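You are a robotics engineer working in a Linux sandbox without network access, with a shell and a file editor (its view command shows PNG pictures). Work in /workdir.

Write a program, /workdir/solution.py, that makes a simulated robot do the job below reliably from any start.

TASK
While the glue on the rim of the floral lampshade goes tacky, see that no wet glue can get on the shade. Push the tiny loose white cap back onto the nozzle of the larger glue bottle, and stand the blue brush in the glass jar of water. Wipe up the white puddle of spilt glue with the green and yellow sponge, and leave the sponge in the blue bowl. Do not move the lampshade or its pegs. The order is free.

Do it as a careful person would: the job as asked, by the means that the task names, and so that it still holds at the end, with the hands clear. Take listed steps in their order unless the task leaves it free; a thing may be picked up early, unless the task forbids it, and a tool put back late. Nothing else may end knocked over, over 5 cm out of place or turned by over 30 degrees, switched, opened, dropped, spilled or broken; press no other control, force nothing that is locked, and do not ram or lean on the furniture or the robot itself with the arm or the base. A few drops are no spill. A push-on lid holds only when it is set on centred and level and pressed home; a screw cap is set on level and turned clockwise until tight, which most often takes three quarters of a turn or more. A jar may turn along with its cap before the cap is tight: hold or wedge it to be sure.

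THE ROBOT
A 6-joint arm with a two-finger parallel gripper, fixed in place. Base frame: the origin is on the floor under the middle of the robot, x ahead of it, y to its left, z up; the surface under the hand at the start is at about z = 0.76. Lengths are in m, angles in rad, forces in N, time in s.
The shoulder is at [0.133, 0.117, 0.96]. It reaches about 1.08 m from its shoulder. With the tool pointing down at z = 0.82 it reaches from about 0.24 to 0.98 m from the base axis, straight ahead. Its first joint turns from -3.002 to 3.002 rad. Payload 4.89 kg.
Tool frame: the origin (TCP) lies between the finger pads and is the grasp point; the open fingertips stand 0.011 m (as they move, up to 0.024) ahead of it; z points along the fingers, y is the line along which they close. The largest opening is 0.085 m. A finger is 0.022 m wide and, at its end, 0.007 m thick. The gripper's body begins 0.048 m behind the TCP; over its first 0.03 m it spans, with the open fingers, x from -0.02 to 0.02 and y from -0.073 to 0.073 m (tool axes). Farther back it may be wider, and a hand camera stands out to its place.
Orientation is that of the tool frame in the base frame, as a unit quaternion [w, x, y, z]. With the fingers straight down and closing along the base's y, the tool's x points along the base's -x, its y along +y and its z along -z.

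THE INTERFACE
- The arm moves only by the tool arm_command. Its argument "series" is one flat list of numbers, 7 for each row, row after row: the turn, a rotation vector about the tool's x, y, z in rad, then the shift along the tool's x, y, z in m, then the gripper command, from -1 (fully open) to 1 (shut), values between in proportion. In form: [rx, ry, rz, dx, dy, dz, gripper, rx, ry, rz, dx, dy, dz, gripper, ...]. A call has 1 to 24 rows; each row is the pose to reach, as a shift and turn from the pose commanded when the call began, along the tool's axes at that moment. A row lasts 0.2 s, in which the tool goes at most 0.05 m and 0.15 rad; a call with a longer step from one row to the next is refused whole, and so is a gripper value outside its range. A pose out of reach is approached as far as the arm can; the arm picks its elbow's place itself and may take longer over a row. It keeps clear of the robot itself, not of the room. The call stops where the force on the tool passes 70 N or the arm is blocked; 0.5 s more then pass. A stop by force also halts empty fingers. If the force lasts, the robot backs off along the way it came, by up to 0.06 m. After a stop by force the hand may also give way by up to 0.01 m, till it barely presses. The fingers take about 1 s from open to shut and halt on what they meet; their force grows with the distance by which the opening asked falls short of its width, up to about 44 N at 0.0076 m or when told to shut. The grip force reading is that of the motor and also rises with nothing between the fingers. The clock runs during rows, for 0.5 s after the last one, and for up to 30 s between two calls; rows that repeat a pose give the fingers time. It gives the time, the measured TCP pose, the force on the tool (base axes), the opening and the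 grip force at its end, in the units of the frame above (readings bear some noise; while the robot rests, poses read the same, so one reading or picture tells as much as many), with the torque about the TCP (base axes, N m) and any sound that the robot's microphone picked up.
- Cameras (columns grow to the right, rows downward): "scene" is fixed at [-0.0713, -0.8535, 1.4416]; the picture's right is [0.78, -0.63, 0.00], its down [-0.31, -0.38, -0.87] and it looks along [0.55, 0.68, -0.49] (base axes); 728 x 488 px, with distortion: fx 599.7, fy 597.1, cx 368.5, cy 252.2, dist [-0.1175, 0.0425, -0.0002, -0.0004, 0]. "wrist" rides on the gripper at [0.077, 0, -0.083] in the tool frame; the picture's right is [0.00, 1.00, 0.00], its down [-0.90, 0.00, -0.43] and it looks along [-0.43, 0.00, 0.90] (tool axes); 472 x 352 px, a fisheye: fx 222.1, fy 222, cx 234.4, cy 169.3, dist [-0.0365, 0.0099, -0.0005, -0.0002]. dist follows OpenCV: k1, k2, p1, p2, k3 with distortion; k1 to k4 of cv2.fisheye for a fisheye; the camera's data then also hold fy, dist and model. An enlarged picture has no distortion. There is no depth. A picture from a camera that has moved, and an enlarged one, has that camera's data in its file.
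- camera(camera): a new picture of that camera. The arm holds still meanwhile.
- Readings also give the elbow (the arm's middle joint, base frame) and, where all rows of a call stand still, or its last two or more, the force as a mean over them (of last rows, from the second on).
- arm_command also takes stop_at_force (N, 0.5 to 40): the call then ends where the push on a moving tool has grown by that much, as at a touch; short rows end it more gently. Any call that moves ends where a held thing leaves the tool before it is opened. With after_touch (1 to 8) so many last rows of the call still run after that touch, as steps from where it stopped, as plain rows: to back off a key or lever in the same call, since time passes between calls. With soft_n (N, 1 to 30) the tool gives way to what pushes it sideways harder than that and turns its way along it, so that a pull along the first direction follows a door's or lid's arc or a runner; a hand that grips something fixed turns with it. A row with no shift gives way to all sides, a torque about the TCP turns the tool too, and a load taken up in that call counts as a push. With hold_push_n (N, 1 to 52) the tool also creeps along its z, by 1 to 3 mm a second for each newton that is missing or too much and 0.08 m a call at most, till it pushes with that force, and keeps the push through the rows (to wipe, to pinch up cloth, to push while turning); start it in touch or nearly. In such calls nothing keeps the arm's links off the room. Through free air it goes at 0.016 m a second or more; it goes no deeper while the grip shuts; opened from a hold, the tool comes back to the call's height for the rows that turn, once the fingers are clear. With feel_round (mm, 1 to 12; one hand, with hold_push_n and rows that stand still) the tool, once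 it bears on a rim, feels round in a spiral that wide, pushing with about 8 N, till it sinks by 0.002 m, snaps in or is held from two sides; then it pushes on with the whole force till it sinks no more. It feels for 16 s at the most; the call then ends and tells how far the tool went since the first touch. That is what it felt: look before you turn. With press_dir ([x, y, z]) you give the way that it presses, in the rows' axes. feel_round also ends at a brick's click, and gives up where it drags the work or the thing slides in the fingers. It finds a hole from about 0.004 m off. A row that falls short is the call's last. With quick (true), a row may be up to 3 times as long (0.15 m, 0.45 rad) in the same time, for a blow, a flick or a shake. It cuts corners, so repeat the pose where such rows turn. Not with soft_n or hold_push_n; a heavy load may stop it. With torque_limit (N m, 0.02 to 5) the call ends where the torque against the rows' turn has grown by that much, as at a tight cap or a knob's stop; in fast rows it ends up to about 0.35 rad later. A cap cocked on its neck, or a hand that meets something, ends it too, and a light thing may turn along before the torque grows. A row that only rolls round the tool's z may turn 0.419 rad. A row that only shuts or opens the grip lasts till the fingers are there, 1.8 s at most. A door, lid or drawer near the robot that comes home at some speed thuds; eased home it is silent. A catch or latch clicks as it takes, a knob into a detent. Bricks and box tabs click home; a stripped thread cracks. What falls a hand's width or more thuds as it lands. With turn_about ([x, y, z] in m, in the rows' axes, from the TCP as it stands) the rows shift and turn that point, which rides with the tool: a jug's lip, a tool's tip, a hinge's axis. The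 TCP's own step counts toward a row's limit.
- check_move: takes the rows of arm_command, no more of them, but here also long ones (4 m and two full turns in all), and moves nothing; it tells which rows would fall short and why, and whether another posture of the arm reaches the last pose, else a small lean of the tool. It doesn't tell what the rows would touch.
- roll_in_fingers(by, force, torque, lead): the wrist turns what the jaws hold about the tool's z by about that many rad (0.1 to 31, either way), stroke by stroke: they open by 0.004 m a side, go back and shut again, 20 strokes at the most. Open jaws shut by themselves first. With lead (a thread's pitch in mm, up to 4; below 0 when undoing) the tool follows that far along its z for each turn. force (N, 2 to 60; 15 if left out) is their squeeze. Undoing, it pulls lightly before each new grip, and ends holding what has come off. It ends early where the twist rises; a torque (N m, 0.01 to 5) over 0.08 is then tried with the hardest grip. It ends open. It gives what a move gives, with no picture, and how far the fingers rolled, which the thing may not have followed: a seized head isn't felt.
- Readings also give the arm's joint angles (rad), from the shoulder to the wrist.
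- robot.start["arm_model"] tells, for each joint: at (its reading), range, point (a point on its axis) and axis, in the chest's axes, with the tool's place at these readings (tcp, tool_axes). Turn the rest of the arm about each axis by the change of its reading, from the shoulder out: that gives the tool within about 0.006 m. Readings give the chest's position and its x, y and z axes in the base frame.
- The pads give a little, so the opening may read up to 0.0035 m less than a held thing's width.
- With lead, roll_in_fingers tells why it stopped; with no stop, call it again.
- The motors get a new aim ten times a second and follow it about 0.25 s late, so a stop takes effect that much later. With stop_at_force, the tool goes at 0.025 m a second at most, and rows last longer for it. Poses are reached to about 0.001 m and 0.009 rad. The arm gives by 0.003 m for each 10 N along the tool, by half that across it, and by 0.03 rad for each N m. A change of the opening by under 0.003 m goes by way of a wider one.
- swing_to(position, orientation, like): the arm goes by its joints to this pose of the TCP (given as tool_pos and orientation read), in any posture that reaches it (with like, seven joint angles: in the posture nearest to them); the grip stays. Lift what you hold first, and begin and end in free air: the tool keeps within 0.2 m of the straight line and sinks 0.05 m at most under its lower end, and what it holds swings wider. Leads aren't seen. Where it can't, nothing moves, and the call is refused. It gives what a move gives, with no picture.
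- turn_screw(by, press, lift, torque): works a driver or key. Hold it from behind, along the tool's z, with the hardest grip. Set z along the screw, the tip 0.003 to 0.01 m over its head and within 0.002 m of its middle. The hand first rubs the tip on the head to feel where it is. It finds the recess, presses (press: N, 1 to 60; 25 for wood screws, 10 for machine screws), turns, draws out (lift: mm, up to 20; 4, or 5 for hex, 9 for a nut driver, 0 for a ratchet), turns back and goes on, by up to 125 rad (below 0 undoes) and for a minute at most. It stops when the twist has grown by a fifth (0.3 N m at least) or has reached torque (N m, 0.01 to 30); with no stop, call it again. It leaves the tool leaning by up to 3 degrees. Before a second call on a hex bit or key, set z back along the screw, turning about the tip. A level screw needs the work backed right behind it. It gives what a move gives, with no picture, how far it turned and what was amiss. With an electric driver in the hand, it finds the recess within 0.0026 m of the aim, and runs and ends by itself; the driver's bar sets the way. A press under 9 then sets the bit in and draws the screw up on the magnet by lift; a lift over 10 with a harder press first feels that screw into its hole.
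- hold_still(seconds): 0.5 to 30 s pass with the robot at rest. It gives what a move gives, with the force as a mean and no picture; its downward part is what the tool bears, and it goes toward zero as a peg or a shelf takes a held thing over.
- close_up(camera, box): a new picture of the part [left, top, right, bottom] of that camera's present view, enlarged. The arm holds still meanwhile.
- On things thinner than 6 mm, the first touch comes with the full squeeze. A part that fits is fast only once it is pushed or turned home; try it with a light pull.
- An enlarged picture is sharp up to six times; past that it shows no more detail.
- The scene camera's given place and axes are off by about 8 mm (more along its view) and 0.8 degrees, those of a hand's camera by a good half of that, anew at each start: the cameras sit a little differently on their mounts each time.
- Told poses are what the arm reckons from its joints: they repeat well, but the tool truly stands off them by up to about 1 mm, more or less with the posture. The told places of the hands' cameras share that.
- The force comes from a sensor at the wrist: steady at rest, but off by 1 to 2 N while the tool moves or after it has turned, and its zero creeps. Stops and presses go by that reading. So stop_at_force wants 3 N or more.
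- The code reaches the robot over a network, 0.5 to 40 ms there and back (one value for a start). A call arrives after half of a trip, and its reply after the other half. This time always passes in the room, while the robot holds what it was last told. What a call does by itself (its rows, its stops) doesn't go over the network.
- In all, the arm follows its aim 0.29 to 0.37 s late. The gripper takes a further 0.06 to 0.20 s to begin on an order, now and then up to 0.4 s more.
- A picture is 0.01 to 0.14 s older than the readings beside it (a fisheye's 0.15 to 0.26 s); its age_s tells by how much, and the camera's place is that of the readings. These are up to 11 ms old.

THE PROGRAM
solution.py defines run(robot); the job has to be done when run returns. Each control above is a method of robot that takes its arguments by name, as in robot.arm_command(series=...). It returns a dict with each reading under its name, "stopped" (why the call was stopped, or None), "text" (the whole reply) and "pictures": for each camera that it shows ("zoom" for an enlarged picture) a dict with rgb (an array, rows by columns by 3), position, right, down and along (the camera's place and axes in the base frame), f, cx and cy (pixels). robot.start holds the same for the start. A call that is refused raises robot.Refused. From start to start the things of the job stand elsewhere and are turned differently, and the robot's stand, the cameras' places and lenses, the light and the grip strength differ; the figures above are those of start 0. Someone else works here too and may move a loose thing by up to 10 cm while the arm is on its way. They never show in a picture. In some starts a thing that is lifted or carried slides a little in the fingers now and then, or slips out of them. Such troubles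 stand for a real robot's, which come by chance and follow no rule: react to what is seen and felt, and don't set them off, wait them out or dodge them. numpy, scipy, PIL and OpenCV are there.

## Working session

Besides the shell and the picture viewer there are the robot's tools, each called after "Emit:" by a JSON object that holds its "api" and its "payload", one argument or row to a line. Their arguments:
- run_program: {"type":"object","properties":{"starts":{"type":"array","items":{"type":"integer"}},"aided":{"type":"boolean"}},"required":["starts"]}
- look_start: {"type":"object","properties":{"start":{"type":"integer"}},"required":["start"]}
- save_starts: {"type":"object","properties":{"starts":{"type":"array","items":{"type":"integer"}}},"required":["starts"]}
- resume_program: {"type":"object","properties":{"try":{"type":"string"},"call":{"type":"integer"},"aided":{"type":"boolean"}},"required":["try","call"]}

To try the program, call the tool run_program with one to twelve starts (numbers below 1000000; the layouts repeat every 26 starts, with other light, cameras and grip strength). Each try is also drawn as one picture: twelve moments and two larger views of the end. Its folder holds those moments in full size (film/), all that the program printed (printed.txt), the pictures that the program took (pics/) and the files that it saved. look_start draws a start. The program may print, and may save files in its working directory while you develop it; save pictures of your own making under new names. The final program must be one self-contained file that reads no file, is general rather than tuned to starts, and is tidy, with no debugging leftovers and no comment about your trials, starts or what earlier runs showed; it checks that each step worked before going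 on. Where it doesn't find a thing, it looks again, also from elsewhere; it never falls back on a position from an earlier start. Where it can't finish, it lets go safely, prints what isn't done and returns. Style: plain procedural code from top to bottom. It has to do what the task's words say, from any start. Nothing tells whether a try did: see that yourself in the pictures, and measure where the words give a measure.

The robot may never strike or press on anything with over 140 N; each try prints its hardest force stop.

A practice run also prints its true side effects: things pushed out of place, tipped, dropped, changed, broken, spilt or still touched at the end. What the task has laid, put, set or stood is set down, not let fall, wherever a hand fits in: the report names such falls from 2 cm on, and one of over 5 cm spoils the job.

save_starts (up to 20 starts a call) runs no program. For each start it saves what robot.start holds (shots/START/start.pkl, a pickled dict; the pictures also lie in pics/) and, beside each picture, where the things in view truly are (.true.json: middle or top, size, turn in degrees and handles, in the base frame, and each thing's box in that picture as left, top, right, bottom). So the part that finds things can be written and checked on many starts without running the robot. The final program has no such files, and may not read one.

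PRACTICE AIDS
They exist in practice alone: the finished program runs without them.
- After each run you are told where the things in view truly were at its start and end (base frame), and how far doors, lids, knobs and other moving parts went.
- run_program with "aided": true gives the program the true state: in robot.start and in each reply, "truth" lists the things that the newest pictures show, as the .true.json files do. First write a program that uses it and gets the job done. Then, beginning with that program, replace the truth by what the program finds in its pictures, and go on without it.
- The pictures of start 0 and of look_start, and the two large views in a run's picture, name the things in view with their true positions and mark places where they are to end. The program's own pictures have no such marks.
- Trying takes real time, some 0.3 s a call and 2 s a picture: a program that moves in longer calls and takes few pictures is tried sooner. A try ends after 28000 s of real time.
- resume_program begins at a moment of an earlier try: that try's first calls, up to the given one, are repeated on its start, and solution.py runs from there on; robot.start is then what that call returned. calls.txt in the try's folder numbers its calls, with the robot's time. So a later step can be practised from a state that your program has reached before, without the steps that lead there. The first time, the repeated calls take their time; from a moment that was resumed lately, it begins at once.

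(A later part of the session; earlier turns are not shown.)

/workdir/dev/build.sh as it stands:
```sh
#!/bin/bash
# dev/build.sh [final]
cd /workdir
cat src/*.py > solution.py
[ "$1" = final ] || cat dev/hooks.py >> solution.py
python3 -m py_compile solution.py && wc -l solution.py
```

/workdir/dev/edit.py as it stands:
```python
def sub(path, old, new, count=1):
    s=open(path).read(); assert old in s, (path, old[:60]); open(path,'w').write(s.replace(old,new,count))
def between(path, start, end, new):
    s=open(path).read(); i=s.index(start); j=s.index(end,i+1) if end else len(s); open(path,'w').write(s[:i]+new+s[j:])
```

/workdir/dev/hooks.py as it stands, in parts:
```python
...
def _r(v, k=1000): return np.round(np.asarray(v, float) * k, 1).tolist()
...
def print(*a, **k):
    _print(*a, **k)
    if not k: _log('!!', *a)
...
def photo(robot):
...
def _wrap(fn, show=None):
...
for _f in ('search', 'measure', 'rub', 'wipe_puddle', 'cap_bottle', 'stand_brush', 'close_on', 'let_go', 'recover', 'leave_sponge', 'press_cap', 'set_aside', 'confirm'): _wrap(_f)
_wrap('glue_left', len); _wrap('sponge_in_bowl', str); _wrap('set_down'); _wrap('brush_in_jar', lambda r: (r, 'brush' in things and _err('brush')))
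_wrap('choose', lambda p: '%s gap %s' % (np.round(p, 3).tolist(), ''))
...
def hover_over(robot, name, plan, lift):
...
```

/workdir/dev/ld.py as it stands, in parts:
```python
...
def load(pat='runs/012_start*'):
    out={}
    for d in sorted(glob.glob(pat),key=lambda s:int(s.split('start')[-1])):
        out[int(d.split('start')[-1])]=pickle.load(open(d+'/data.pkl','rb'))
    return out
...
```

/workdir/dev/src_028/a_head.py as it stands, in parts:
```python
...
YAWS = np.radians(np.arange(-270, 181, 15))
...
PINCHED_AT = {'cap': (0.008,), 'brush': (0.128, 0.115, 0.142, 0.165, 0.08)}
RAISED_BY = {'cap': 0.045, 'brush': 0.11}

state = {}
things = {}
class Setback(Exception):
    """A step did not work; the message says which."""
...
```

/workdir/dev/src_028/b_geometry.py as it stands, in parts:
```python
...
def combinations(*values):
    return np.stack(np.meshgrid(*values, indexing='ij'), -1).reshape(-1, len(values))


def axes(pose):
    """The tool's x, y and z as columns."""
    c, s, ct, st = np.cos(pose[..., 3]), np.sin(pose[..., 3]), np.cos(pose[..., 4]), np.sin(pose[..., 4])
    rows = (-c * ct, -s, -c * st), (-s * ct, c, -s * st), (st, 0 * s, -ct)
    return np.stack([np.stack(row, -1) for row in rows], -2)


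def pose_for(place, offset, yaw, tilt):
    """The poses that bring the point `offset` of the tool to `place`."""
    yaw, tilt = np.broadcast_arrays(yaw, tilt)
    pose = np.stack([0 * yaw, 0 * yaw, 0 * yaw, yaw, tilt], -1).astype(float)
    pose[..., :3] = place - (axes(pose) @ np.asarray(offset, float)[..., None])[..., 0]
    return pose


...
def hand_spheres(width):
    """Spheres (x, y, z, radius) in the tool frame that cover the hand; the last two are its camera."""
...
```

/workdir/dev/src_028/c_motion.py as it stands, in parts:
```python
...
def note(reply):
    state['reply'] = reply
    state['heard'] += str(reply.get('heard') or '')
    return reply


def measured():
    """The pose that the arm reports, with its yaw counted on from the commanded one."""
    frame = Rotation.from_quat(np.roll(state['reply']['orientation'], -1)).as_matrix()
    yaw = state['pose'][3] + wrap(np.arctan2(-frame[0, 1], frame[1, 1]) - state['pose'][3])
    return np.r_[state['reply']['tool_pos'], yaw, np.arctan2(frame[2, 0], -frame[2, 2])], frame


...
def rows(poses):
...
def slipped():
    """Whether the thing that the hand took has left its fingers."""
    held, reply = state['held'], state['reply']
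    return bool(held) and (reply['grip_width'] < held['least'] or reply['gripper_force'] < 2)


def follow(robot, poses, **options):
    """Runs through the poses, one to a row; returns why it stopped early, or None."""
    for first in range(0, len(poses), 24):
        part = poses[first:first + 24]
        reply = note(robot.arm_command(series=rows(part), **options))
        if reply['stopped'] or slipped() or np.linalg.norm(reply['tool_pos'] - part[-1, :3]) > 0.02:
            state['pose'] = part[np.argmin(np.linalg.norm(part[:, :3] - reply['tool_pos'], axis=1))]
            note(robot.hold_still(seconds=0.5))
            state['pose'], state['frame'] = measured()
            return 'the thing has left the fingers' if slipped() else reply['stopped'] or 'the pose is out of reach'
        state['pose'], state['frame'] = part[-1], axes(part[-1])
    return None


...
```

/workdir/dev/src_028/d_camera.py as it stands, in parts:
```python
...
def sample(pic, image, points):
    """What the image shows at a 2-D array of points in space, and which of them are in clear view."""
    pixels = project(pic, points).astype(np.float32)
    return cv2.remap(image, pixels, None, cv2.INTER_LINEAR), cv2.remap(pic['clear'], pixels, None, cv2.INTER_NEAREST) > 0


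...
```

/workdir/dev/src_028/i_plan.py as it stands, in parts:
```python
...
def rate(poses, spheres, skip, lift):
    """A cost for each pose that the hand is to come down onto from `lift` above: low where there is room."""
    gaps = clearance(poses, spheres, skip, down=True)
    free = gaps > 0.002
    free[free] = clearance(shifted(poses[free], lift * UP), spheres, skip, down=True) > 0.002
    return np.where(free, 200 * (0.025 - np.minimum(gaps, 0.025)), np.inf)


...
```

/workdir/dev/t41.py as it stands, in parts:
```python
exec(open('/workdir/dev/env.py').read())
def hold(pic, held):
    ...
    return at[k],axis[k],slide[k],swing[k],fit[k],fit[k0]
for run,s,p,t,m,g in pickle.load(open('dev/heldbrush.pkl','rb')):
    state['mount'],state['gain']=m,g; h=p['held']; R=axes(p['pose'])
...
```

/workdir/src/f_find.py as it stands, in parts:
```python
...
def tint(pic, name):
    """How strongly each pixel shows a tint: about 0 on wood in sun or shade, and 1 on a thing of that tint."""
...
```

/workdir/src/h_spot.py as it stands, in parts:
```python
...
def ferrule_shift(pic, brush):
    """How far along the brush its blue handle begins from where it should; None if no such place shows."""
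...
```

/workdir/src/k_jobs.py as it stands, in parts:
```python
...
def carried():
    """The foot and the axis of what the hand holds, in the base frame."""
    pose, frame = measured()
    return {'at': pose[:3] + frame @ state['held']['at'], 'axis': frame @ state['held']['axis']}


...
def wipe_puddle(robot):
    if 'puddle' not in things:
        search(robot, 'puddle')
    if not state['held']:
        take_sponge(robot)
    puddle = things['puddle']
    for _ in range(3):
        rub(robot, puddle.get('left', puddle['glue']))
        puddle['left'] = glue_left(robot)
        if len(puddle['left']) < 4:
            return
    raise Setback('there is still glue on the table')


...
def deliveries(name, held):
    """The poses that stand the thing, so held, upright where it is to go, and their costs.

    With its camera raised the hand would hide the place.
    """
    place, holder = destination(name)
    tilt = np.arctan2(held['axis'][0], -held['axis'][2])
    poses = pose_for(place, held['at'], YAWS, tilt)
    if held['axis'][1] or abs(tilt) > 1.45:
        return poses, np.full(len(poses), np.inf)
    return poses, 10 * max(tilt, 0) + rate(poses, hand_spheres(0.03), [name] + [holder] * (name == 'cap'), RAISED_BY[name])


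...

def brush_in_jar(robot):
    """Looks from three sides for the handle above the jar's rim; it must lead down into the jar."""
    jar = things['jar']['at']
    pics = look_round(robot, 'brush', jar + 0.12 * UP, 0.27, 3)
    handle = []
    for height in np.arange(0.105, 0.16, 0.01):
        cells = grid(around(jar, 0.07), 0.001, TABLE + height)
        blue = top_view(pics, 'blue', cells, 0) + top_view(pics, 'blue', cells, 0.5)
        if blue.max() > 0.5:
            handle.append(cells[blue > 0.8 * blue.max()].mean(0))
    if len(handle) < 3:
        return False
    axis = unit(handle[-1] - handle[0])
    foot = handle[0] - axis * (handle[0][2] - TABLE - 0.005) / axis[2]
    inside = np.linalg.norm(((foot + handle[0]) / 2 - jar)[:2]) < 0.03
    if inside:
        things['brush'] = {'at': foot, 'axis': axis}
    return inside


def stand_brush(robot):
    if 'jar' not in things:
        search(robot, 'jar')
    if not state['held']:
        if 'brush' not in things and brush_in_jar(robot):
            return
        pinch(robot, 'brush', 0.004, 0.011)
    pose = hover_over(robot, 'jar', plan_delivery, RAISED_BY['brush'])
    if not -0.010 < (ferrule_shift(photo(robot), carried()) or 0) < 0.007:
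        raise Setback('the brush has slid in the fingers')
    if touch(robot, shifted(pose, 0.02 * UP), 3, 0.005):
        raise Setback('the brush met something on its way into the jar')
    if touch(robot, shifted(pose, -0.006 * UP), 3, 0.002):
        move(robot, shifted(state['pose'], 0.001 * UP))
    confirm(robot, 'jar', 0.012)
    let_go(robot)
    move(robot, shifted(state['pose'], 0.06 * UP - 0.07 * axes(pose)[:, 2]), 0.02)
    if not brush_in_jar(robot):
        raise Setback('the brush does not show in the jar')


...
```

```bash
cd /workdir && cp -r src dev/src_029b && python3 - <<'E'
exec(open('dev/edit.py').read())
sub('src/k_jobs.py', '''def brush_in_jar(robot):''', '''def brush_has_slid(pic):
    """The steps in colour along the brush's head tell how it sits between the pads; a changed hold is kept in mind."""
    held, along = state['held'], np.arange(-0.0045, 0.055, 0.001)
    reach = ((0, 0, 0.02) - held['at']) @ held['axis']
    slide, swing = combinations(np.linspace(-0.02, 0.02, 41), np.linspace(-0.4, 0.4, 81)).T
    axis = Rotation.from_rotvec(np.outer(swing, (0, 1, 0))).apply(held['axis'])
    at = held['at'] + reach * held['axis'] - (reach + slide)[:, None] * axis
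    strips = pic['pose'][:3] + (at[:, None] + along[:, None] * axis[:, None]) @ axes(pic['pose']).T
    colour = sample(pic, np.sqrt(pic['rgb'] * state['gain']), strips)[0]
    blue = np.clip(sample(pic, tint(pic, 'aqua'), strips)[0], 0, 1)
    fits = blue[:, 52:].mean(1) - blue[:, 44:52].mean(1) - 10 * np.abs(slide) - 0.5 * np.abs(swing)
    for start, end in ((5, 27), (28, 48)):  # the bristles and the ferrule: each begins sharply and is even in colour
        step = np.linalg.norm(colour[:, start:start + 3].mean(1) - colour[:, start - 3:start].mean(1), axis=1)
        spread = np.linalg.norm(colour[:, start + 1:end].std(1), axis=1)
        fits += step / (step + 1.5) - spread / (spread + 1.5)
    best = np.argmax(fits)
    if fits[best] < 0.7:
        raise Setback('the brush does not show where the fingers should hold it')
    slid = np.linalg.norm(at[best] - held['at']) > 0.007
    if slid:
        held.update(at=at[best], axis=axis[best])
    return slid


def brush_in_jar(robot):''')
sub('src/k_jobs.py', '''    pose = hover_over(robot, 'jar', plan_delivery, RAISED_BY['brush'])
    if not -0.010 < (ferrule_shift(photo(robot), carried()) or 0) < 0.007:
        raise Setback('the brush has slid in the fingers')
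''', '''    for _ in range(3):
        pose = hover_over(robot, 'jar', plan_delivery, RAISED_BY['brush'])
        if not brush_has_slid(photo(robot)):
            break
    else:
        raise Setback('the brush keeps sliding in the fingers')
''')
sub('src/k_jobs.py', '''    tilt = np.arctan2(held['axis'][0], -held['axis'][2])
    poses = pose_for(place, held['at'], YAWS, tilt)
    if held['axis'][1] or abs(tilt) > 1.45:
        return poses, np.full(len(poses), np.inf)
    return poses, 10 * max(tilt, 0) + rate(poses, hand_spheres(0.03), [name] + [holder] * (name == 'cap'), RAISED_BY[name])
''', '''    upright = np.arctan2(held['axis'][0], -held['axis'][2])
    tilt = np.clip(upright, -1.42, 1.42)
    poses, lean = pose_for(place, held['at'], YAWS, tilt), abs(upright - tilt)
    if held['axis'][1] or lean > MAY_LEAN[name]:
        return poses, np.full(len(poses), np.inf)
    room = rate(poses, hand_spheres(0.03), [name] + [holder] * (name == 'cap'), RAISED_BY[name])
    return poses, room + 10 * max(tilt, 0) + 30 * lean
''')
sub('src/a_head.py', '''RAISED_BY = {'cap': 0.045, 'brush': 0.11}
''', '''RAISED_BY = {'cap': 0.045, 'brush': 0.11}
MAY_LEAN = {'cap': 0.02, 'brush': 0.18}
''')
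sub('src/c_motion.py', '''        reply = note(robot.arm_command(series=rows(part), **options))
        if reply['stopped'] or''', '''        reply = note(robot.arm_command(series=rows(part), **options))
        if slipped():
            note(robot.hold_still(seconds=0.5))  # a grip that has only given a little closes again
        if reply['stopped'] or''')
E
grep -n "carried()" src/*.py; cat > dev/t42.py <<'E'
exec(open('/workdir/dev/env.py').read())
src=open('src/k_jobs.py').read(); i=src.index('def brush_has_slid'); j=src.index('def brush_in_jar')
exec(src[i:j].replace("    if fits[best] < 0.7:","    state['dbg']=(round(slide[best]*1000),round(np.degrees(swing[best]),1),round(float(fits[best]),2))\n    if fits[best] < 0.7:"))
for run,s,p,t,m,g in pickle.load(open('dev/heldbrush.pkl','rb')):
    state['mount'],state['gain']=m,g; out=[]
    for sl,sw in ((0,0),(0.012,0),(0,0.2),(-0.012,-0.2),(0.035,0),(-0.035,0)):
        h=dict(p['held']); piv=h['at']+0.122*h['axis']; R=Rotation.from_rotvec([0,sw,0]).as_matrix()
        h['axis']=R@h['axis']; h['at']=piv+R@(h['at']-piv)+sl*h['axis']; state['held']=h
        try: r=int(brush_has_slid(p))
        except Setback: r='S'
        d=h['at']-p['held']['at']; W=axes(p['pose'])@d
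        out.append('%s %.2f h%3d v%3d'%(r,state['dbg'][2],1000*np.hypot(*W[:2]),1000*W[2]))
    print(run,'%3d'%s,'%3d'%(np.degrees(p['pose'][4])),' | '.join(out))
E
python3 dev/t42.py
```

```text
src/k_jobs.py:26:def carried():
src/k_jobs.py:42:    name, place = state['held']['name'], carried()['at']
019   3 -79 0 1.93 h  0 v  0 | 1 1.81 h  1 v  0 | 1 1.83 h  1 v  0 | 1 1.71 h  1 v  0 | S 0.52 h  0 v 34 | 1 0.71 h 19 v-33
019   9 -59 0 1.48 h  0 v  0 | 1 1.36 h  1 v  0 | 1 1.37 h  1 v  0 | 1 1.27 h  3 v -1 | 1 0.83 h  4 v 22 | 1 0.77 h 18 v-34
019  11 -50 0 1.66 h  0 v  0 | 1 1.54 h  2 v -1 | 1 1.52 h  0 v  0 | 1 1.49 h  4 v -2 | 1 0.83 h  0 v 22 | 1 1.01 h 62 v-24
019  12 -49 0 1.70 h  0 v  0 | 1 1.58 h  0 v  0 | 1 1.60 h  0 v  0 | 1 1.48 h  0 v  0 | 1 1.09 h  4 v 20 | 1 1.16 h 61 v-25
019  13 -50 0 2.02 h  0 v  0 | 1 1.91 h  1 v  1 | 1 1.93 h  1 v  0 | 1 1.83 h  0 v  0 | 1 0.98 h  1 v 24 | 1 1.18 h 59 v-21
019  14 -60 0 1.87 h  0 v  0 | 1 1.75 h  1 v -1 | 1 1.76 h  0 v  0 | 1 1.70 h  1 v -1 | S 0.64 h  0 v 34 | 1 0.99 h 57 v-16
019  15 -49 0 2.15 h  0 v  0 | 1 2.03 h  3 v -1 | 1 2.05 h  1 v -1 | 1 2.02 h  3 v -2 | 1 1.02 h  0 v 23 | 1 1.18 h 59 v-24
019  24 -79 0 2.02 h  0 v  0 | 1 1.90 h  0 v  0 | 1 1.92 h  0 v  0 | 1 1.81 h  2 v  0 | S 0.62 h  0 v 34 | 1 0.75 h 21 v-33
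020  16 -49 0 2.00 h  0 v  0 | 1 1.88 h  1 v  0 | 1 1.89 h  2 v -1 | 1 1.83 h  0 v -1 | S 0.61 h  0 v 34 | 1 0.91 h 63 v-27
020  16 -49 0 2.05 h  0 v  0 | 1 1.93 h  1 v  0 | 1 1.94 h  1 v -1 | 1 1.82 h  3 v -2 | S 0.65 h  0 v 34 | 1 0.91 h 63 v-26
020  17 -49 0 1.60 h  0 v  0 | 1 1.53 h  4 v  3 | 1 1.51 h  5 v  1 | 1 1.41 h  3 v  3 | 1 0.72 h  2 v 27 | 1 0.94 h 62 v-25
020  17 -49 0 1.61 h  0 v  0 | 1 1.53 h  2 v  3 | 1 1.53 h  5 v  0 | 1 1.41 h  2 v  3 | S 0.68 h  0 v 34 | 1 0.97 h 63 v-26
020  18 -70 1 1.49 h 43 v  7 | 1 1.39 h 41 v  8 | 1 1.04 h 47 v 18 | 1 1.47 h 41 v  8 | S 0.55 h  0 v 34 | S 0.56 h  0 v-34
020  18 -69 1 1.37 h 44 v  8 | 1 1.25 h 42 v  8 | 1 0.92 h 28 v 15 | 1 1.34 h 44 v  8 | 1 0.79 h 25 v 39 | S 0.52 h  0 v-34
020  18 -69 1 1.35 h 44 v  8 | 1 1.26 h 41 v  9 | 1 0.94 h 53 v 26 | 1 1.33 h 44 v  8 | 1 0.84 h 27 v 40 | S 0.58 h  0 v-34
020  18 -69 1 1.41 h 47 v  7 | 1 1.29 h 47 v  7 | 1 0.72 h 16 v 12 | 1 1.46 h 48 v  6 | 1 0.91 h 37 v 29 | 1 0.95 h 35 v-21
020  18 -49 0 2.04 h  0 v  0 | 1 1.94 h  0 v  0 | 1 1.95 h  1 v  0 | 1 1.83 h  0 v  0 | 1 1.20 h  1 v 23 | 1 1.15 h 59 v-22
020  18 -49 0 2.04 h  0 v  0 | 1 1.93 h  0 v  0 | 1 1.94 h  1 v  0 | 1 1.85 h  0 v  0 | 1 1.21 h  1 v 23 | 1 1.19 h 59 v-22
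020  19 -49 0 1.54 h  0 v  0 | 1 1.42 h  0 v  0 | 1 1.44 h  0 v  0 | 1 1.30 h  0 v  0 | 1 0.99 h  2 v 22 | 1 1.01 h 58 v-23
020  19 -49 0 2.13 h  0 v  0 | 1 2.01 h  2 v -2 | 1 2.03 h  2 v -2 | 1 1.97 h  4 v -3 | 1 0.93 h  0 v 21 | 1 1.26 h 61 v-27
020  19 -49 0 2.15 h  0 v  0 | 1 2.03 h  1 v -1 | 1 2.05 h  1 v -2 | 1 2.01 h  3 v -3 | 1 0.96 h  0 v 21 | 1 1.27 h 61 v-27
020  20 -49 0 2.21 h  0 v  0 | 1 2.09 h  2 v  0 | 1 2.12 h  2 v  0 | 1 2.02 h  2 v  0 | 1 0.75 h  0 v 26 | 1 1.07 h 62 v-22
020  20 -50 0 2.26 h  0 v  0 | 1 2.14 h  2 v  0 | 1 2.15 h  4 v  0 | 1 2.06 h  4 v  0 | 1 0.78 h  2 v 27 | 1 1.08 h 62 v-23
020  21 -49 0 1.68 h  0 v  0 | 1 1.56 h  0 v  0 | 1 1.62 h  0 v -1 | 1 1.55 h  0 v -1 | 1 0.77 h  1 v 24 | 1 0.94 h 54 v-24
020  21 -49 0 1.74 h  0 v  0 | 1 1.62 h  1 v -2 | 1 1.61 h  1 v -2 | 1 1.51 h  1 v -2 | 1 0.76 h  3 v 25 | 1 0.93 h 54 v-25
028  11  80 0 1.21 h  0 v  0 | 1 1.09 h  2 v -4 | 1 1.12 h  2 v -4 | 1 1.12 h  3 v -6 | S 0.59 h  0 v 34 | 1 0.80 h  8 v-14
028  11  80 1 1.55 h  3 v -7 | 1 1.43 h  3 v -7 | 1 1.46 h  4 v -7 | 1 1.48 h  3 v -7 | 1 0.79 h 37 v 32 | 1 0.97 h  8 v-15
028  11  79 0 1.35 h  0 v  0 | 1 1.23 h  2 v -4 | 1 1.27 h  2 v -4 | 1 1.27 h  3 v -6 | S 0.58 h  0 v 34 | 1 0.83 h  8 v-14
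028  11  79 1 1.38 h  3 v -7 | 1 1.26 h  3 v -7 | 1 1.32 h  2 v -5 | 1 1.30 h  3 v -7 | S 0.66 h  0 v 34 | 1 0.81 h  9 v-15
028  11 -49 0 1.61 h  0 v  0 | 1 1.49 h  1 v  0 | 1 1.51 h  1 v  0 | 1 1.43 h  0 v  0 | 1 0.90 h  1 v 23 | 0 1.07 h  0 v-34
028  11 -49 0 1.70 h  0 v  0 | 1 1.58 h  1 v  0 | 1 1.60 h  1 v  0 | 1 1.46 h  7 v -2 | 1 1.01 h  0 v 23 | 1 1.19 h 59 v-22
028  14 -70 0 1.57 h  0 v  0 | 1 1.45 h  0 v  0 | 1 1.47 h  0 v -1 | 1 1.36 h  0 v  0 | 1 1.09 h  2 v 25 | 1 1.46 h 61 v-27
028  14 -70 1 1.17 h  6 v  4 | 1 1.13 h  9 v  5 | 1 1.14 h  3 v  1 | 1 0.95 h 46 v-15 | 1 1.00 h  9 v 20 | 1 1.20 h 75 v-29
028  23 -49 1 1.24 h 11 v  0 | 1 1.12 h 11 v  0 | 1 1.16 h 15 v -4 | 1 1.08 h  9 v  2 | 1 0.75 h 41 v 61 | 1 0.81 h  2 v-43
028  23 -49 1 1.31 h 11 v  0 | 1 1.19 h  9 v  2 | 1 1.22 h 13 v -2 | 1 1.12 h  8 v  4 | S 0.63 h  0 v 34 | 1 0.84 h  2 v-43
028  24 -50 0 1.76 h  0 v  0 | 1 1.67 h  7 v  2 | 1 1.74 h  6 v  1 | 1 1.54 h  8 v  2 | S 0.67 h  0 v 34 | 1 0.87 h  3 v-26
028  24 -50 0 1.81 h  0 v  0 | 1 1.70 h  7 v  1 | 1 1.78 h  6 v  1 | 1 1.59 h  7 v  1 | 1 0.70 h  6 v 25 | 1 0.88 h  6 v-23
029 209 -50 1 2.30 h 13 v  0 | 1 2.18 h 13 v  0 | 1 2.21 h 13 v  0 | 1 2.22 h 14 v  0 | 1 1.00 h 15 v 20 | 1 0.92 h 15 v-34
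029 209 -50 1 2.29 h 13 v  0 | 1 2.17 h 13 v  0 | 1 2.21 h 13 v  0 | 1 2.23 h 14 v  0 | 1 1.00 h 15 v 20 | 1 1.00 h 15 v-33
029 212 -79 0 1.37 h  0 v  0 | 1 1.26 h  2 v  1 | 1 1.28 h  2 v  1 | 1 1.16 h  1 v  0 | 1 1.06 h  2 v 24 | S 0.65 h  0 v-34
029 212 -79 1 0.89 h  8 v  0 | 1 0.88 h 15 v 22 | 1 0.79 h  8 v  0 | 1 0.78 h 10 v -1 | 1 0.83 h 11 v 22 | 1 0.80 h 39 v-33
029 212 -79 1 1.68 h 14 v  0 | 1 1.56 h 14 v  0 | 1 1.58 h 14 v  0 | 1 1.59 h 17 v  0 | 1 0.83 h  4 v 24 | 1 0.91 h 61 v-37
029 212 -80 1 1.88 h 17 v  1 | 1 1.76 h 17 v  1 | 1 1.78 h 17 v  1 | 1 1.80 h 24 v  0 | 1 0.97 h 14 v 24 | 1 1.20 h 40 v-27
029 213 -49 0 2.04 h  0 v  0 | 1 1.92 h  3 v -2 | 1 1.95 h  3 v -2 | 1 1.97 h  3 v -3 | 1 0.87 h  0 v 23 | 1 1.15 h 62 v-26
029 213 -49 0 2.05 h  0 v  0 | 1 1.93 h  3 v -2 | 1 1.96 h  3 v -2 | 1 1.94 h  3 v -3 | 1 0.86 h  1 v 22 | 1 1.14 h 62 v-25
029 214 -50 0 1.75 h  0 v  0 | 1 1.69 h  2 v  3 | 1 1.68 h  2 v  3 | 1 1.55 h  0 v  1 | 1 1.21 h  5 v 21 | 1 0.92 h 60 v-20
029 214 -50 0 1.78 h  0 v  0 | 1 1.71 h  2 v  3 | 1 1.70 h  2 v  3 | 1 1.59 h  0 v  1 | 1 1.25 h  5 v 21 | 1 0.97 h 60 v-20
029 218 -49 0 2.07 h  0 v  0 | 1 1.95 h  1 v -1 | 1 1.95 h  1 v -1 | 1 1.93 h  3 v -2 | 1 0.96 h  0 v 23 | 1 1.15 h 60 v-24
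029 218 -49 0 2.05 h  0 v  0 | 1 1.93 h  1 v -1 | 1 1.94 h  1 v -1 | 1 1.91 h  3 v -2 | 1 0.96 h  0 v 23 | 1 1.17 h 58 v-23
029 230 -50 0 2.13 h  0 v  0 | 1 2.01 h  2 v  0 | 1 2.02 h  2 v  0 | 1 1.96 h  3 v  0 | 1 0.89 h  1 v 25 | 1 1.13 h 60 v-23
029 230 -50 0 2.13 h  0 v  0 | 1 2.01 h  2 v  0 | 1 2.03 h  2 v  0 | 1 1.96 h  3 v  0 | 1 0.90 h  1 v 25 | 1 1.07 h 60 v-22
029 232 -80 0 1.97 h  0 v  0 | 1 1.85 h  0 v  0 | 1 1.88 h  0 v  0 | 1 1.78 h  1 v -1 | S 0.68 h  0 v 34 | S 0.67 h  0 v-34
029 232 -80 0 2.06 h  0 v  0 | 1 1.94 h  1 v  0 | 1 1.96 h  0 v  0 | 1 1.87 h  2 v -1 | S 0.69 h  0 v 34 | S 0.61 h  0 v-34
029 233 -49 0 1.88 h  0 v  0 | 1 1.76 h  3 v -1 | 1 1.77 h  3 v -1 | 1 1.72 h  3 v -1 | S 0.63 h  0 v 34 | 1 0.78 h 57 v-20
029 233 -49 0 1.60 h  0 v  0 | 1 1.48 h  3 v -1 | 1 1.50 h  3 v -1 | 1 1.45 h  3 v -1 | S 0.66 h  0 v 34 | 1 0.73 h 55 v-21
```

```bash
cd /workdir && python3 - <<'E'
exec(open('dev/edit.py').read())
sub('src/k_jobs.py','np.linspace(-0.02, 0.02, 41)','np.linspace(-0.02, 0.04, 61)')
sub('src/k_jobs.py','- 10 * np.abs(slide)','- 8 * np.abs(slide)')
sub('src/k_jobs.py','fits[best] < 0.7','fits[best] < 0.8')
sub('src/k_jobs.py','''def carried():
    """The foot and the axis of what the hand holds, in the base frame."""
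    pose, frame = measured()
    return {'at': pose[:3] + frame @ state['held']['at'], 'axis': frame @ state['held']['axis']}


''','')
sub('src/k_jobs.py','''    name, place = state['held']['name'], carried()['at']
''','''    pose, frame = measured()
    name, place = state['held']['name'], pose[:3] + frame @ state['held']['at']
''')
sub('dev/t42.py','< 0.7:"','< 0.8:"',2)
sub('dev/t42.py','((0,0),(0.012,0),(0,0.2),(-0.012,-0.2),(0.035,0),(-0.035,0))','((0,0),(0.012,0),(0,-0.3),(0.035,0))')
E
python3 dev/t42.py | awk '{print}' | cut -c1-110 | sed -n '1,60p' | awk 'NR%2==1'; sed -n 1,200p dev/faults.py
```

```text
019   3 -79 0 1.93 h  0 v  0 | 1 1.83 h  1 v  0 | 1 1.78 h  1 v  0 | 1 1.65 h  1 v  0
019  11 -50 0 1.66 h  0 v  0 | 1 1.56 h  2 v -1 | 1 1.54 h  3 v -2 | 1 1.38 h  2 v -1
019  13 -50 0 2.02 h  0 v  0 | 1 1.94 h  1 v  1 | 1 1.90 h  1 v  0 | 1 1.75 h  1 v  1
019  15 -49 0 2.15 h  0 v  0 | 1 2.06 h  3 v -1 | 1 2.04 h  2 v -1 | 1 1.87 h  3 v -1
020  16 -49 0 2.00 h  0 v  0 | 1 1.90 h  1 v  0 | 1 1.88 h  1 v -1 | 1 1.72 h  1 v  0
020  17 -49 0 1.60 h  0 v  0 | 1 1.55 h  4 v  3 | 1 1.47 h  3 v  4 | 1 1.36 h  4 v  3
020  18 -70 1 1.49 h 41 v  8 | 1 1.41 h 41 v  8 | 1 1.63 h 43 v  7 | 1 1.22 h 41 v  8
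020  18 -69 1 1.35 h 42 v  8 | 1 1.28 h 41 v  9 | 1 1.50 h 42 v  8 | 1 1.09 h 41 v  9
020  18 -49 0 2.04 h  0 v  0 | 1 1.96 h  0 v  0 | 1 1.89 h  1 v  0 | 1 1.78 h  0 v  0
020  19 -49 0 1.54 h  0 v  0 | 1 1.45 h  0 v  0 | 1 1.39 h  0 v  0 | 1 1.26 h  0 v  0
020  19 -49 0 2.15 h  0 v  0 | 1 2.05 h  1 v -1 | 1 2.02 h  1 v -2 | 1 1.87 h  1 v -1
020  20 -50 0 2.26 h  0 v  0 | 1 2.16 h  3 v  0 | 1 2.14 h  2 v  0 | 1 1.98 h  3 v  0
020  21 -49 0 1.75 h  0 v  0 | 1 1.65 h  1 v -2 | 1 1.60 h  0 v -1 | 1 1.47 h  1 v -2
028  11  80 1 1.57 h  3 v -7 | 1 1.47 h  3 v -7 | 1 1.40 h  2 v -4 | 1 1.27 h  2 v -4
028  11  79 1 1.39 h  3 v -7 | 1 1.30 h  3 v -7 | 1 1.26 h  2 v -4 | 1 1.09 h  2 v -4
028  11 -49 0 1.70 h  0 v  0 | 1 1.60 h  1 v  0 | 1 1.57 h  1 v  0 | 1 1.42 h  1 v  0
028  14 -70 1 1.18 h  6 v  4 | 1 1.14 h  6 v  4 | 1 1.11 h 67 v-23 | 1 1.03 h 11 v 19
028  23 -49 1 1.31 h 11 v  0 | 1 1.21 h 11 v  0 | 1 1.16 h  5 v  6 | 1 1.03 h 11 v  0
028  24 -50 0 1.81 h  0 v  0 | 1 1.73 h  7 v  1 | 1 1.67 h  6 v  0 | 1 1.54 h  7 v  1
029 209 -50 1 2.29 h 13 v  0 | 1 2.20 h 13 v  0 | 1 2.27 h 12 v  0 | 1 2.01 h 13 v  0
029 212 -79 1 0.89 h  8 v  0 | 1 0.90 h 15 v 22 | 1 0.83 h 10 v -1 | 1 0.86 h 15 v 22
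029 212 -80 1 1.88 h 17 v  1 | 1 1.79 h 17 v  1 | 1 1.87 h 24 v  0 | 1 1.60 h 17 v  1
029 213 -49 0 2.06 h  0 v  0 | 1 1.96 h  3 v -2 | 1 1.89 h  4 v -3 | 1 1.78 h  3 v -2
029 214 -50 0 1.79 h  0 v  0 | 1 1.73 h  2 v  3 | 1 1.64 h  2 v  2 | 1 1.55 h  2 v  3
029 218 -49 0 2.06 h  0 v  0 | 1 1.96 h  1 v -1 | 1 1.95 h  1 v -2 | 1 1.78 h  1 v -1
029 230 -50 0 2.13 h  0 v  0 | 1 2.03 h  2 v  0 | 1 2.00 h  2 v -1 | 1 1.85 h  2 v  0
029 232 -80 0 2.06 h  0 v  0 | 1 1.96 h  1 v  0 | 1 1.92 h  1 v  0 | 1 1.78 h  1 v  0
029 233 -49 0 1.60 h  0 v  0 | 1 1.51 h  3 v -1 | 1 1.46 h  5 v -2 | 1 1.32 h  3 v -1
import sys,pickle
F={}
for a in sys.argv[1:]:
    s,*fs=a.split(':'); F[round(float(pickle.load(open(f'/workdir/shots/{s}/start.pkl','rb'))['pictures']['scene']['position'][0]),4)]=fs
assert len(F)==len(sys.argv)-1
open('/workdir/solution.py','a').write(f'\n_FAULTS = {F!r}\n')
```

```bash
cd /workdir && python3 - <<'E'
exec(open('dev/edit.py').read())
sub('dev/hooks.py',"_wrap('glue_left', len);","_wrap('brush_has_slid', lambda r: (r, _r(state['held']['at']), _r(state['held']['axis'], 1))); _wrap('glue_left', len);")
E
dev/build.sh
```

```text
1470 solution.py
```

Emit:
{"api": "run_program", "payload": {
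  "starts": [212,209,260,262,263,267,269,271]
}}

```text
start 212: the program ran to its end; ended at 309 s after 232 calls; force stops 0; side effects: none; picture: runs/030_start212/film.png
truly, at the start (base frame, m): glue nozzle middle [0.747, -0.562, 0.919], turned 96.0 degrees; glue brush middle [0.487, -0.179, 0.764], turned 105.0 degrees; brush jar middle [0.535, -0.331, 0.805], turned 70.0 degrees; sponge middle [0.57, -0.53, 0.776]; water bowl middle [0.45, -0.837, 0.783], turned -20.0 degrees; double-sided tape roll middle [0.65, -0.23, 0.766], turned -90.0 degrees
truly, at the end (base frame, m): glue nozzle middle [0.747, -0.562, 0.919], turned 96.0 degrees; glue brush middle [0.535, -0.33, 0.858], turned -150.0 degrees; brush jar middle [0.535, -0.331, 0.805], turned 70.0 degrees; sponge middle [0.451, -0.839, 0.791]; water bowl middle [0.45, -0.837, 0.783], turned -20.0 degrees; nozzle cap middle [0.747, -0.562, 0.934], turned -90.0 degrees; tucking tool middle [0.636, -0.431, 0.765], turned -65.0 degrees; double-sided tape roll middle [0.65, -0.23, 0.766], turned -90.0 degrees
truly, parts that move: peg lever turns from 0 (shut) to 15 (open) degrees: 7.3 at the start, 7.3 to 7.3 on the way, 7.3 at the end; peg lever turns from 0 (shut) to 15 (open) degrees: 7.3 at the start, 7.3 to 7.3 on the way, 7.3 at the end; kit box lid turns from 0 (shut) to 170 (open) degrees: 0 at the start, 0 to 0 on the way, 0 at the end; peg lever turns from 0 (shut) to 15 (open) degrees: 7.3 at the start, 7.3 to 7.3 on the way, 7.3 at the end; lamp switch turns from -11 (shut) to 11 (open) degrees: -11 at the start, -11 to -11 on the way, -11 at the end; peg lever turns from 0 (shut) to 15 (open) degrees: -0 at the start, -0 to -0 on the way, -0 at the end;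 peg lever turns from 0 (shut) to 15 (open) degrees: -0 at the start, -0 to -0 on the way, -0 at the end; peg lever turns from 0 (shut) to 15 (open) degrees: -0 at the start, -0 to -0 on the way, -0 at the end
All done.

start 209: the program ran to its end; ended at 307 s after 230 calls; force stops 0; side effects: none; picture: runs/030_start209/film.png
truly, at the start (base frame, m): glue nozzle middle [0.851, -0.166, 0.919], turned -106.0 degrees; glue brush middle [0.323, -0.152, 0.764], turned 49.0 degrees; brush jar middle [0.729, -0.282, 0.805], turned -92.0 degrees; sponge middle [0.57, -0.48, 0.776]; water bowl middle [0.415, -0.51, 0.783], turned -75.0 degrees; light bulb middle [0.865, 0.1, 1.087], turned -90.0 degrees; shade ring middle [0.865, 0.1, 1.03], turned -90.0 degrees; lining panel middle [0.635, 0.0, 0.76], turned -86.0 degrees; double-sided tape roll middle [0.65, -0.18, 0.766], turned -90.0 degrees; large glue bottle middle [0.851, -0.166, 0.834], turned -106.0 degrees
truly, at the end (base frame, m): glue nozzle middle [0.851, -0.166, 0.919], turned -106.0 degrees; glue brush middle [0.735, -0.259, 0.854], turned -105.0 degrees; brush jar middle [0.729, -0.282, 0.805], turned -92.0 degrees; sponge middle [0.415, -0.511, 0.79]; water bowl middle [0.415, -0.51, 0.783], turned -75.0 degrees; tucking tool middle [0.636, -0.382, 0.765], turned -65.0 degrees; nozzle cap middle [0.851, -0.166, 0.934], turned -120.0 degrees; double-sided tape roll middle [0.65, -0.18, 0.766], turned -90.0 degrees; clothes peg middle [0.757, -0.639, 0.91], turned 17.0 degrees; kit box lid middle [0.922, -0.389, 0.914], turned to 0.0 degrees (shut 0.0, open 170.0)
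truly, parts that move: kit box lid turns from 0 (shut) to 170 (open) degrees: 0 at the start, 0 to 0 on the way, 0 at the end; peg lever turns from 0 (shut) to 15 (open) degrees: 7.3 at the start, 7.3 to 7.3 on the way, 7.3 at the end; peg lever turns from 0 (shut) to 15 (open) degrees: 7.3 at the start, 7.3 to 7.3 on the way, 7.3 at the end; peg lever turns from 0 (shut) to 15 (open) degrees: 7.3 at the start, 7.3 to 7.3 on the way, 7.3 at the end; peg lever turns from 0 (shut) to 15 (open) degrees: -0 at the start, -0 to -0 on the way, -0 at the end; peg lever turns from 0 (shut) to 15 (open) degrees: 7.3 at the start, 7.3 to 7.3 on the way, 7.3 at the end; lamp switch turns from -11 (shut) to 11 (open) degrees: -11 at the start, -11 to -11 on the way, -11 at the end; peg lever turns from 0 (shut) to 15 (open) degrees: -0 at the start, -0 to -0 on the way, -0 at the end
All done.

start 260: the program ran to its end; ended at 395 s after 312 calls; force stops 0; side effects: none; picture: runs/030_start260/film.png
truly, at the start (base frame, m): glue nozzle middle [0.753, -0.213, 0.919], turned -1.0 degrees; glue brush middle [0.34, -0.164, 0.764], turned 158.0 degrees; brush jar middle [0.56, -0.27, 0.805], turned -90.0 degrees; sponge middle [0.57, -0.48, 0.776]; water bowl middle [0.372, -0.354, 0.783], turned -10.0 degrees
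truly, at the end (base frame, m): glue nozzle middle [0.754, -0.213, 0.919], turned -4.0 degrees; glue brush middle [0.54, -0.266, 0.846], turned -19.0 degrees; brush jar middle [0.56, -0.27, 0.805], turned -90.0 degrees; sponge middle [0.372, -0.356, 0.79]; water bowl middle [0.372, -0.354, 0.783], turned -10.0 degrees; nozzle cap middle [0.754, -0.212, 0.933], turned -104.0 degrees; tucking tool middle [0.636, -0.382, 0.765], turned -65.0 degrees; large glue bottle middle [0.754, -0.213, 0.834], turned -4.0 degrees; double-sided tape roll middle [0.65, -0.18, 0.766], turned -90.0 degrees; clothes peg middle [0.757, -0.639, 0.91], turned 17.0 degrees; kit box lid middle [0.922, -0.389, 0.914], turned to 0.0 degrees (shut 0.0, open 170.0)
truly, parts that move: kit box lid turns from 0 (shut) to 170 (open) degrees: 0 at the start, 0 to 0 on the way, 0 at the end; peg lever turns from 0 (shut) to 15 (open) degrees: 7.3 at the start, 7.3 to 7.3 on the way, 7.3 at the end; peg lever turns from 0 (shut) to 15 (open) degrees: 7.3 at the start, 7.3 to 7.3 on the way, 7.3 at the end; peg lever turns from 0 (shut) to 15 (open) degrees: 7.3 at the start, 7.3 to 7.3 on the way, 7.3 at the end; peg lever turns from 0 (shut) to 15 (open) degrees: -0 at the start, -0 to -0 on the way, -0 at the end; peg lever turns from 0 (shut) to 15 (open) degrees: -0 at the start, -0 to -0 on the way, -0 at the end; peg lever turns from 0 (shut) to 15 (open) degrees: 7.3 at the start, 7.3 to 7.3 on the way, 7.3 at the end; lamp switch turns from -11 (shut) to 11 (open) degrees: -11 at the start, -11 to -11 on the way, -11 at the end
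Setback: the brush is not where it was
All done.

start 262: the program ran to its end; ended at 324 s after 244 calls; force stops 0; side effects: none; picture: runs/030_start262/film.png
truly, at the start (base frame, m): glue nozzle middle [0.773, -0.401, 0.919], turned -167.0 degrees; glue brush middle [0.44, -0.155, 0.764], turned 5.0 degrees; brush jar middle [0.587, -0.31, 0.805], turned 124.0 degrees; sponge middle [0.62, -0.53, 0.776]; water bowl middle [0.436, -0.693, 0.783], turned 19.0 degrees
truly, at the end (base frame, m): glue nozzle middle [0.773, -0.401, 0.919], turned -167.0 degrees; glue brush middle [0.574, -0.295, 0.846], turned -46.0 degrees; brush jar middle [0.587, -0.31, 0.805], turned 124.0 degrees; sponge middle [0.437, -0.695, 0.79]; water bowl middle [0.436, -0.693, 0.783], turned 19.0 degrees; nozzle cap middle [0.773, -0.401, 0.934], turned -90.0 degrees; large glue bottle middle [0.773, -0.401, 0.834], turned -167.0 degrees; tucking tool middle [0.686, -0.432, 0.765], turned -65.0 degrees; double-sided tape roll middle [0.7, -0.23, 0.766], turned -90.0 degrees
truly, parts that move: peg lever turns from 0 (shut) to 15 (open) degrees: 7.3 at the start, 7.3 to 7.3 on the way, 7.3 at the end; peg lever turns from 0 (shut) to 15 (open) degrees: 7.3 at the start, 7.3 to 7.3 on the way, 7.3 at the end; peg lever turns from 0 (shut) to 15 (open) degrees: 7.3 at the start, 7.3 to 7.3 on the way, 7.3 at the end; peg lever turns from 0 (shut) to 15 (open) degrees: 7.3 at the start, 7.3 to 7.3 on the way, 7.3 at the end; kit box lid turns from 0 (shut) to 170 (open) degrees: 0 at the start, 0 to 0 on the way, 0 at the end; peg lever turns from 0 (shut) to 15 (open) degrees: 7.3 at the start, 7.3 to 7.3 on the way, 7.3 at the end; lamp switch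 turns from -11 (shut) to 11 (open) degrees: -11 at the start, -11 to -11 on the way, -11 at the end; peg lever turns from 0 (shut) to 15 (open) degrees: -0 at the start, -0 to -0 on the way, -0 at the end
All done.

start 263: the program ran to its end; ended at 315 s after 241 calls; force stops 0; side effects: none; picture: runs/030_start263/film.png
truly, at the start (base frame, m): glue nozzle middle [0.789, -0.344, 0.919], turned 1.0 degrees; glue brush middle [0.307, -0.224, 0.764], turned -83.0 degrees; brush jar middle [0.536, -0.279, 0.805], turned 154.0 degrees; sponge middle [0.57, -0.48, 0.776]; water bowl middle [0.39, -0.634, 0.783], turned 124.0 degrees; light bulb middle [0.865, 0.1, 1.087], turned -90.0 degrees; shade ring middle [0.865, 0.1, 1.03], turned -90.0 degrees; double-sided tape roll middle [0.65, -0.18, 0.766], turned -90.0 degrees; lining panel middle [0.635, 0.0, 0.76], turned -86.0 degrees; large glue bottle middle [0.789, -0.344, 0.834], turned 1.0 degrees
truly, at the end (base frame, m): glue nozzle middle [0.789, -0.343, 0.919], turned 1.0 degrees; glue brush middle [0.517, -0.288, 0.846], turned 30.0 degrees; brush jar middle [0.536, -0.279, 0.805], turned 154.0 degrees; sponge middle [0.391, -0.636, 0.79]; water bowl middle [0.39, -0.634, 0.783], turned 124.0 degrees; nozzle cap middle [0.789, -0.343, 0.934], turned 0.0 degrees; tucking tool middle [0.636, -0.382, 0.765], turned -65.0 degrees; large glue bottle middle [0.789, -0.343, 0.834], turned 1.0 degrees; double-sided tape roll middle [0.65, -0.18, 0.766], turned -90.0 degrees; clothes peg middle [0.757, -0.639, 0.91], turned 17.0 degrees; kit box lid middle [0.922, -0.389, 0.914], turned to 0.0 degrees (shut 0.0, open 170.0)
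truly, parts that move: kit box lid turns from 0 (shut) to 170 (open) degrees: 0 at the start, 0 to 0 on the way, 0 at the end; peg lever turns from 0 (shut) to 15 (open) degrees: 7.3 at the start, 7.3 to 7.3 on the way, 7.3 at the end; peg lever turns from 0 (shut) to 15 (open) degrees: 7.3 at the start, 7.3 to 7.3 on the way, 7.3 at the end; peg lever turns from 0 (shut) to 15 (open) degrees: 7.3 at the start, 7.3 to 7.3 on the way, 7.3 at the end; peg lever turns from 0 (shut) to 15 (open) degrees: -0 at the start, -0 to -0 on the way, -0 at the end; peg lever turns from 0 (shut) to 15 (open) degrees: 7.3 at the start, 7.3 to 7.3 on the way, 7.3 at the end; lamp switch turns from -11 (shut) to 11 (open) degrees: -11 at the start, -11 to -11 on the way, -11 at the end; peg lever turns from 0 (shut) to 15 (open) degrees: -0 at the start, -0 to -0 on the way, -0 at the end
All done.

start 267: the program ran to its end; ended at 306 s after 239 calls; force stops 0; side effects: none; picture: runs/030_start267/film.png
truly, at the start (base frame, m): glue nozzle middle [0.771, -0.368, 0.919], turned 69.0 degrees; glue brush middle [0.32, -0.294, 0.764], turned 34.0 degrees; brush jar middle [0.545, -0.22, 0.805], turned -94.0 degrees; sponge middle [0.57, -0.48, 0.776]; water bowl middle [0.375, -0.625, 0.783], turned 78.0 degrees; double-sided tape roll middle [0.65, -0.18, 0.766], turned -90.0 degrees; light bulb middle [0.865, 0.1, 1.087], turned -90.0 degrees
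truly, at the end (base frame, m): glue nozzle middle [0.771, -0.368, 0.919], turned 69.0 degrees; glue brush middle [0.563, -0.21, 0.846], turned -153.0 degrees; brush jar middle [0.545, -0.22, 0.805], turned -94.0 degrees; sponge middle [0.376, -0.626, 0.79]; water bowl middle [0.375, -0.625, 0.783], turned 78.0 degrees; nozzle cap middle [0.771, -0.368, 0.934], turned -75.0 degrees; large glue bottle middle [0.771, -0.368, 0.834], turned 69.0 degrees; tucking tool middle [0.636, -0.382, 0.765], turned -65.0 degrees; double-sided tape roll middle [0.65, -0.18, 0.766], turned -90.0 degrees; clothes peg middle [0.757, -0.639, 0.91], turned 17.0 degrees; kit box lid middle [0.922, -0.389, 0.914], turned to 0.0 degrees (shut 0.0, open 170.0)
truly, parts that move: kit box lid turns from 0 (shut) to 170 (open) degrees: 0 at the start, 0 to 0 on the way, 0 at the end; peg lever turns from 0 (shut) to 15 (open) degrees: 7.3 at the start, 7.3 to 7.3 on the way, 7.3 at the end; peg lever turns from 0 (shut) to 15 (open) degrees: 7.3 at the start, 7.3 to 7.3 on the way, 7.3 at the end; peg lever turns from 0 (shut) to 15 (open) degrees: 7.3 at the start, 7.3 to 7.3 on the way, 7.3 at the end; peg lever turns from 0 (shut) to 15 (open) degrees: 7.3 at the start, 7.3 to 7.3 on the way, 7.3 at the end; peg lever turns from 0 (shut) to 15 (open) degrees: -0 at the start, -0 to -0 on the way, -0 at the end; lamp switch turns from -11 (shut) to 11 (open) degrees: -11 at the start, -11 to -11 on the way, -11 at the end; peg lever turns from 0 (shut) to 15 (open) degrees: 7.3 at the start, 7.3 to 7.3 on the way, 7.3 at the end
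All done.

start 269: the program ran to its end; ended at 302 s after 231 calls; force stops 0; side effects: none; picture: runs/030_start269/film.png
truly, at the start (base frame, m): glue nozzle middle [0.755, -0.223, 0.919], turned -150.0 degrees; glue brush middle [0.301, -0.412, 0.764], turned 125.0 degrees; brush jar middle [0.56, -0.27, 0.805], turned -90.0 degrees; sponge middle [0.57, -0.48, 0.776]; water bowl middle [0.355, -0.607, 0.783], turned -114.0 degrees
truly, at the end (base frame, m): glue nozzle middle [0.754, -0.222, 0.919], turned -150.0 degrees; glue brush middle [0.549, -0.249, 0.852], turned -60.0 degrees; brush jar middle [0.56, -0.27, 0.805], turned -90.0 degrees; sponge middle [0.355, -0.609, 0.79]; water bowl middle [0.355, -0.607, 0.783], turned -114.0 degrees; nozzle cap middle [0.754, -0.222, 0.934], turned -92.0 degrees; large glue bottle middle [0.754, -0.222, 0.834], turned -150.0 degrees; tucking tool middle [0.636, -0.382, 0.765], turned -65.0 degrees; double-sided tape roll middle [0.65, -0.18, 0.766], turned -90.0 degrees; clothes peg middle [0.757, -0.639, 0.91], turned 17.0 degrees; kit box lid middle [0.922, -0.389, 0.914], turned to 0.0 degrees (shut 0.0, open 170.0)
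truly, parts that move: kit box lid turns from 0 (shut) to 170 (open) degrees: 0 at the start, 0 to 0 on the way, 0 at the end; peg lever turns from 0 (shut) to 15 (open) degrees: 7.3 at the start, 7.3 to 7.3 on the way, 7.3 at the end; peg lever turns from 0 (shut) to 15 (open) degrees: 7.3 at the start, 7.3 to 7.3 on the way, 7.3 at the end; peg lever turns from 0 (shut) to 15 (open) degrees: 7.3 at the start, 7.3 to 7.3 on the way, 7.3 at the end; peg lever turns from 0 (shut) to 15 (open) degrees: -0 at the start, -0 to -0 on the way, -0 at the end; peg lever turns from 0 (shut) to 15 (open) degrees: -0 at the start, -0 to -0 on the way, -0 at the end; peg lever turns from 0 (shut) to 15 (open) degrees: 7.3 at the start, 7.3 to 7.3 on the way, 7.3 at the end; lamp switch turns from -11 (shut) to 11 (open) degrees: -11 at the start, -11 to -11 on the way, -11 at the end
All done.

start 271: the program ran to its end; ended at 318 s after 232 calls; force stops 0; side effects: none; picture: runs/030_start271/film.png
truly, at the start (base frame, m): glue nozzle middle [0.674, -0.331, 0.919], turned 95.0 degrees; glue brush middle [0.288, -0.423, 0.764], turned -96.0 degrees; brush jar middle [0.56, -0.32, 0.805], turned -90.0 degrees; sponge middle [0.538, -0.551, 0.776]; water bowl middle [0.441, -0.771, 0.783], turned 136.0 degrees
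truly, at the end (base frame, m): glue nozzle middle [0.674, -0.331, 0.919], turned 95.0 degrees; glue brush middle [0.56, -0.322, 0.858], turned 89.0 degrees; brush jar middle [0.56, -0.32, 0.805], turned -90.0 degrees; sponge middle [0.441, -0.772, 0.79]; water bowl middle [0.441, -0.771, 0.783], turned 135.0 degrees; nozzle cap middle [0.674, -0.331, 0.934], turned -76.0 degrees; large glue bottle middle [0.674, -0.331, 0.834], turned 95.0 degrees; tucking tool middle [0.636, -0.431, 0.765], turned -65.0 degrees; double-sided tape roll middle [0.65, -0.23, 0.766], turned -90.0 degrees
truly, parts that move: peg lever turns from 0 (shut) to 15 (open) degrees: 7.3 at the start, 7.3 to 7.3 on the way, 7.3 at the end; peg lever turns from 0 (shut) to 15 (open) degrees: 7.3 at the start, 7.3 to 7.3 on the way, 7.3 at the end; peg lever turns from 0 (shut) to 15 (open) degrees: 7.3 at the start, 7.3 to 7.3 on the way, 7.3 at the end; peg lever turns from 0 (shut) to 15 (open) degrees: 7.3 at the start, 7.3 to 7.3 on the way, 7.3 at the end; kit box lid turns from 0 (shut) to 170 (open) degrees: 0 at the start, 0 to 0 on the way, 0 at the end; peg lever turns from 0 (shut) to 15 (open) degrees: 7.3 at the start, 7.3 to 7.3 on the way, 7.3 at the end; lamp switch turns from -11 (shut) to 11 (open) degrees: -11 at the start, -11 to -11 on the way, -11 at the end; peg lever turns from 0 (shut) to 15 (open) degrees: -0 at the start, -0 to -0 on the way, -0 at the end
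All done.
```

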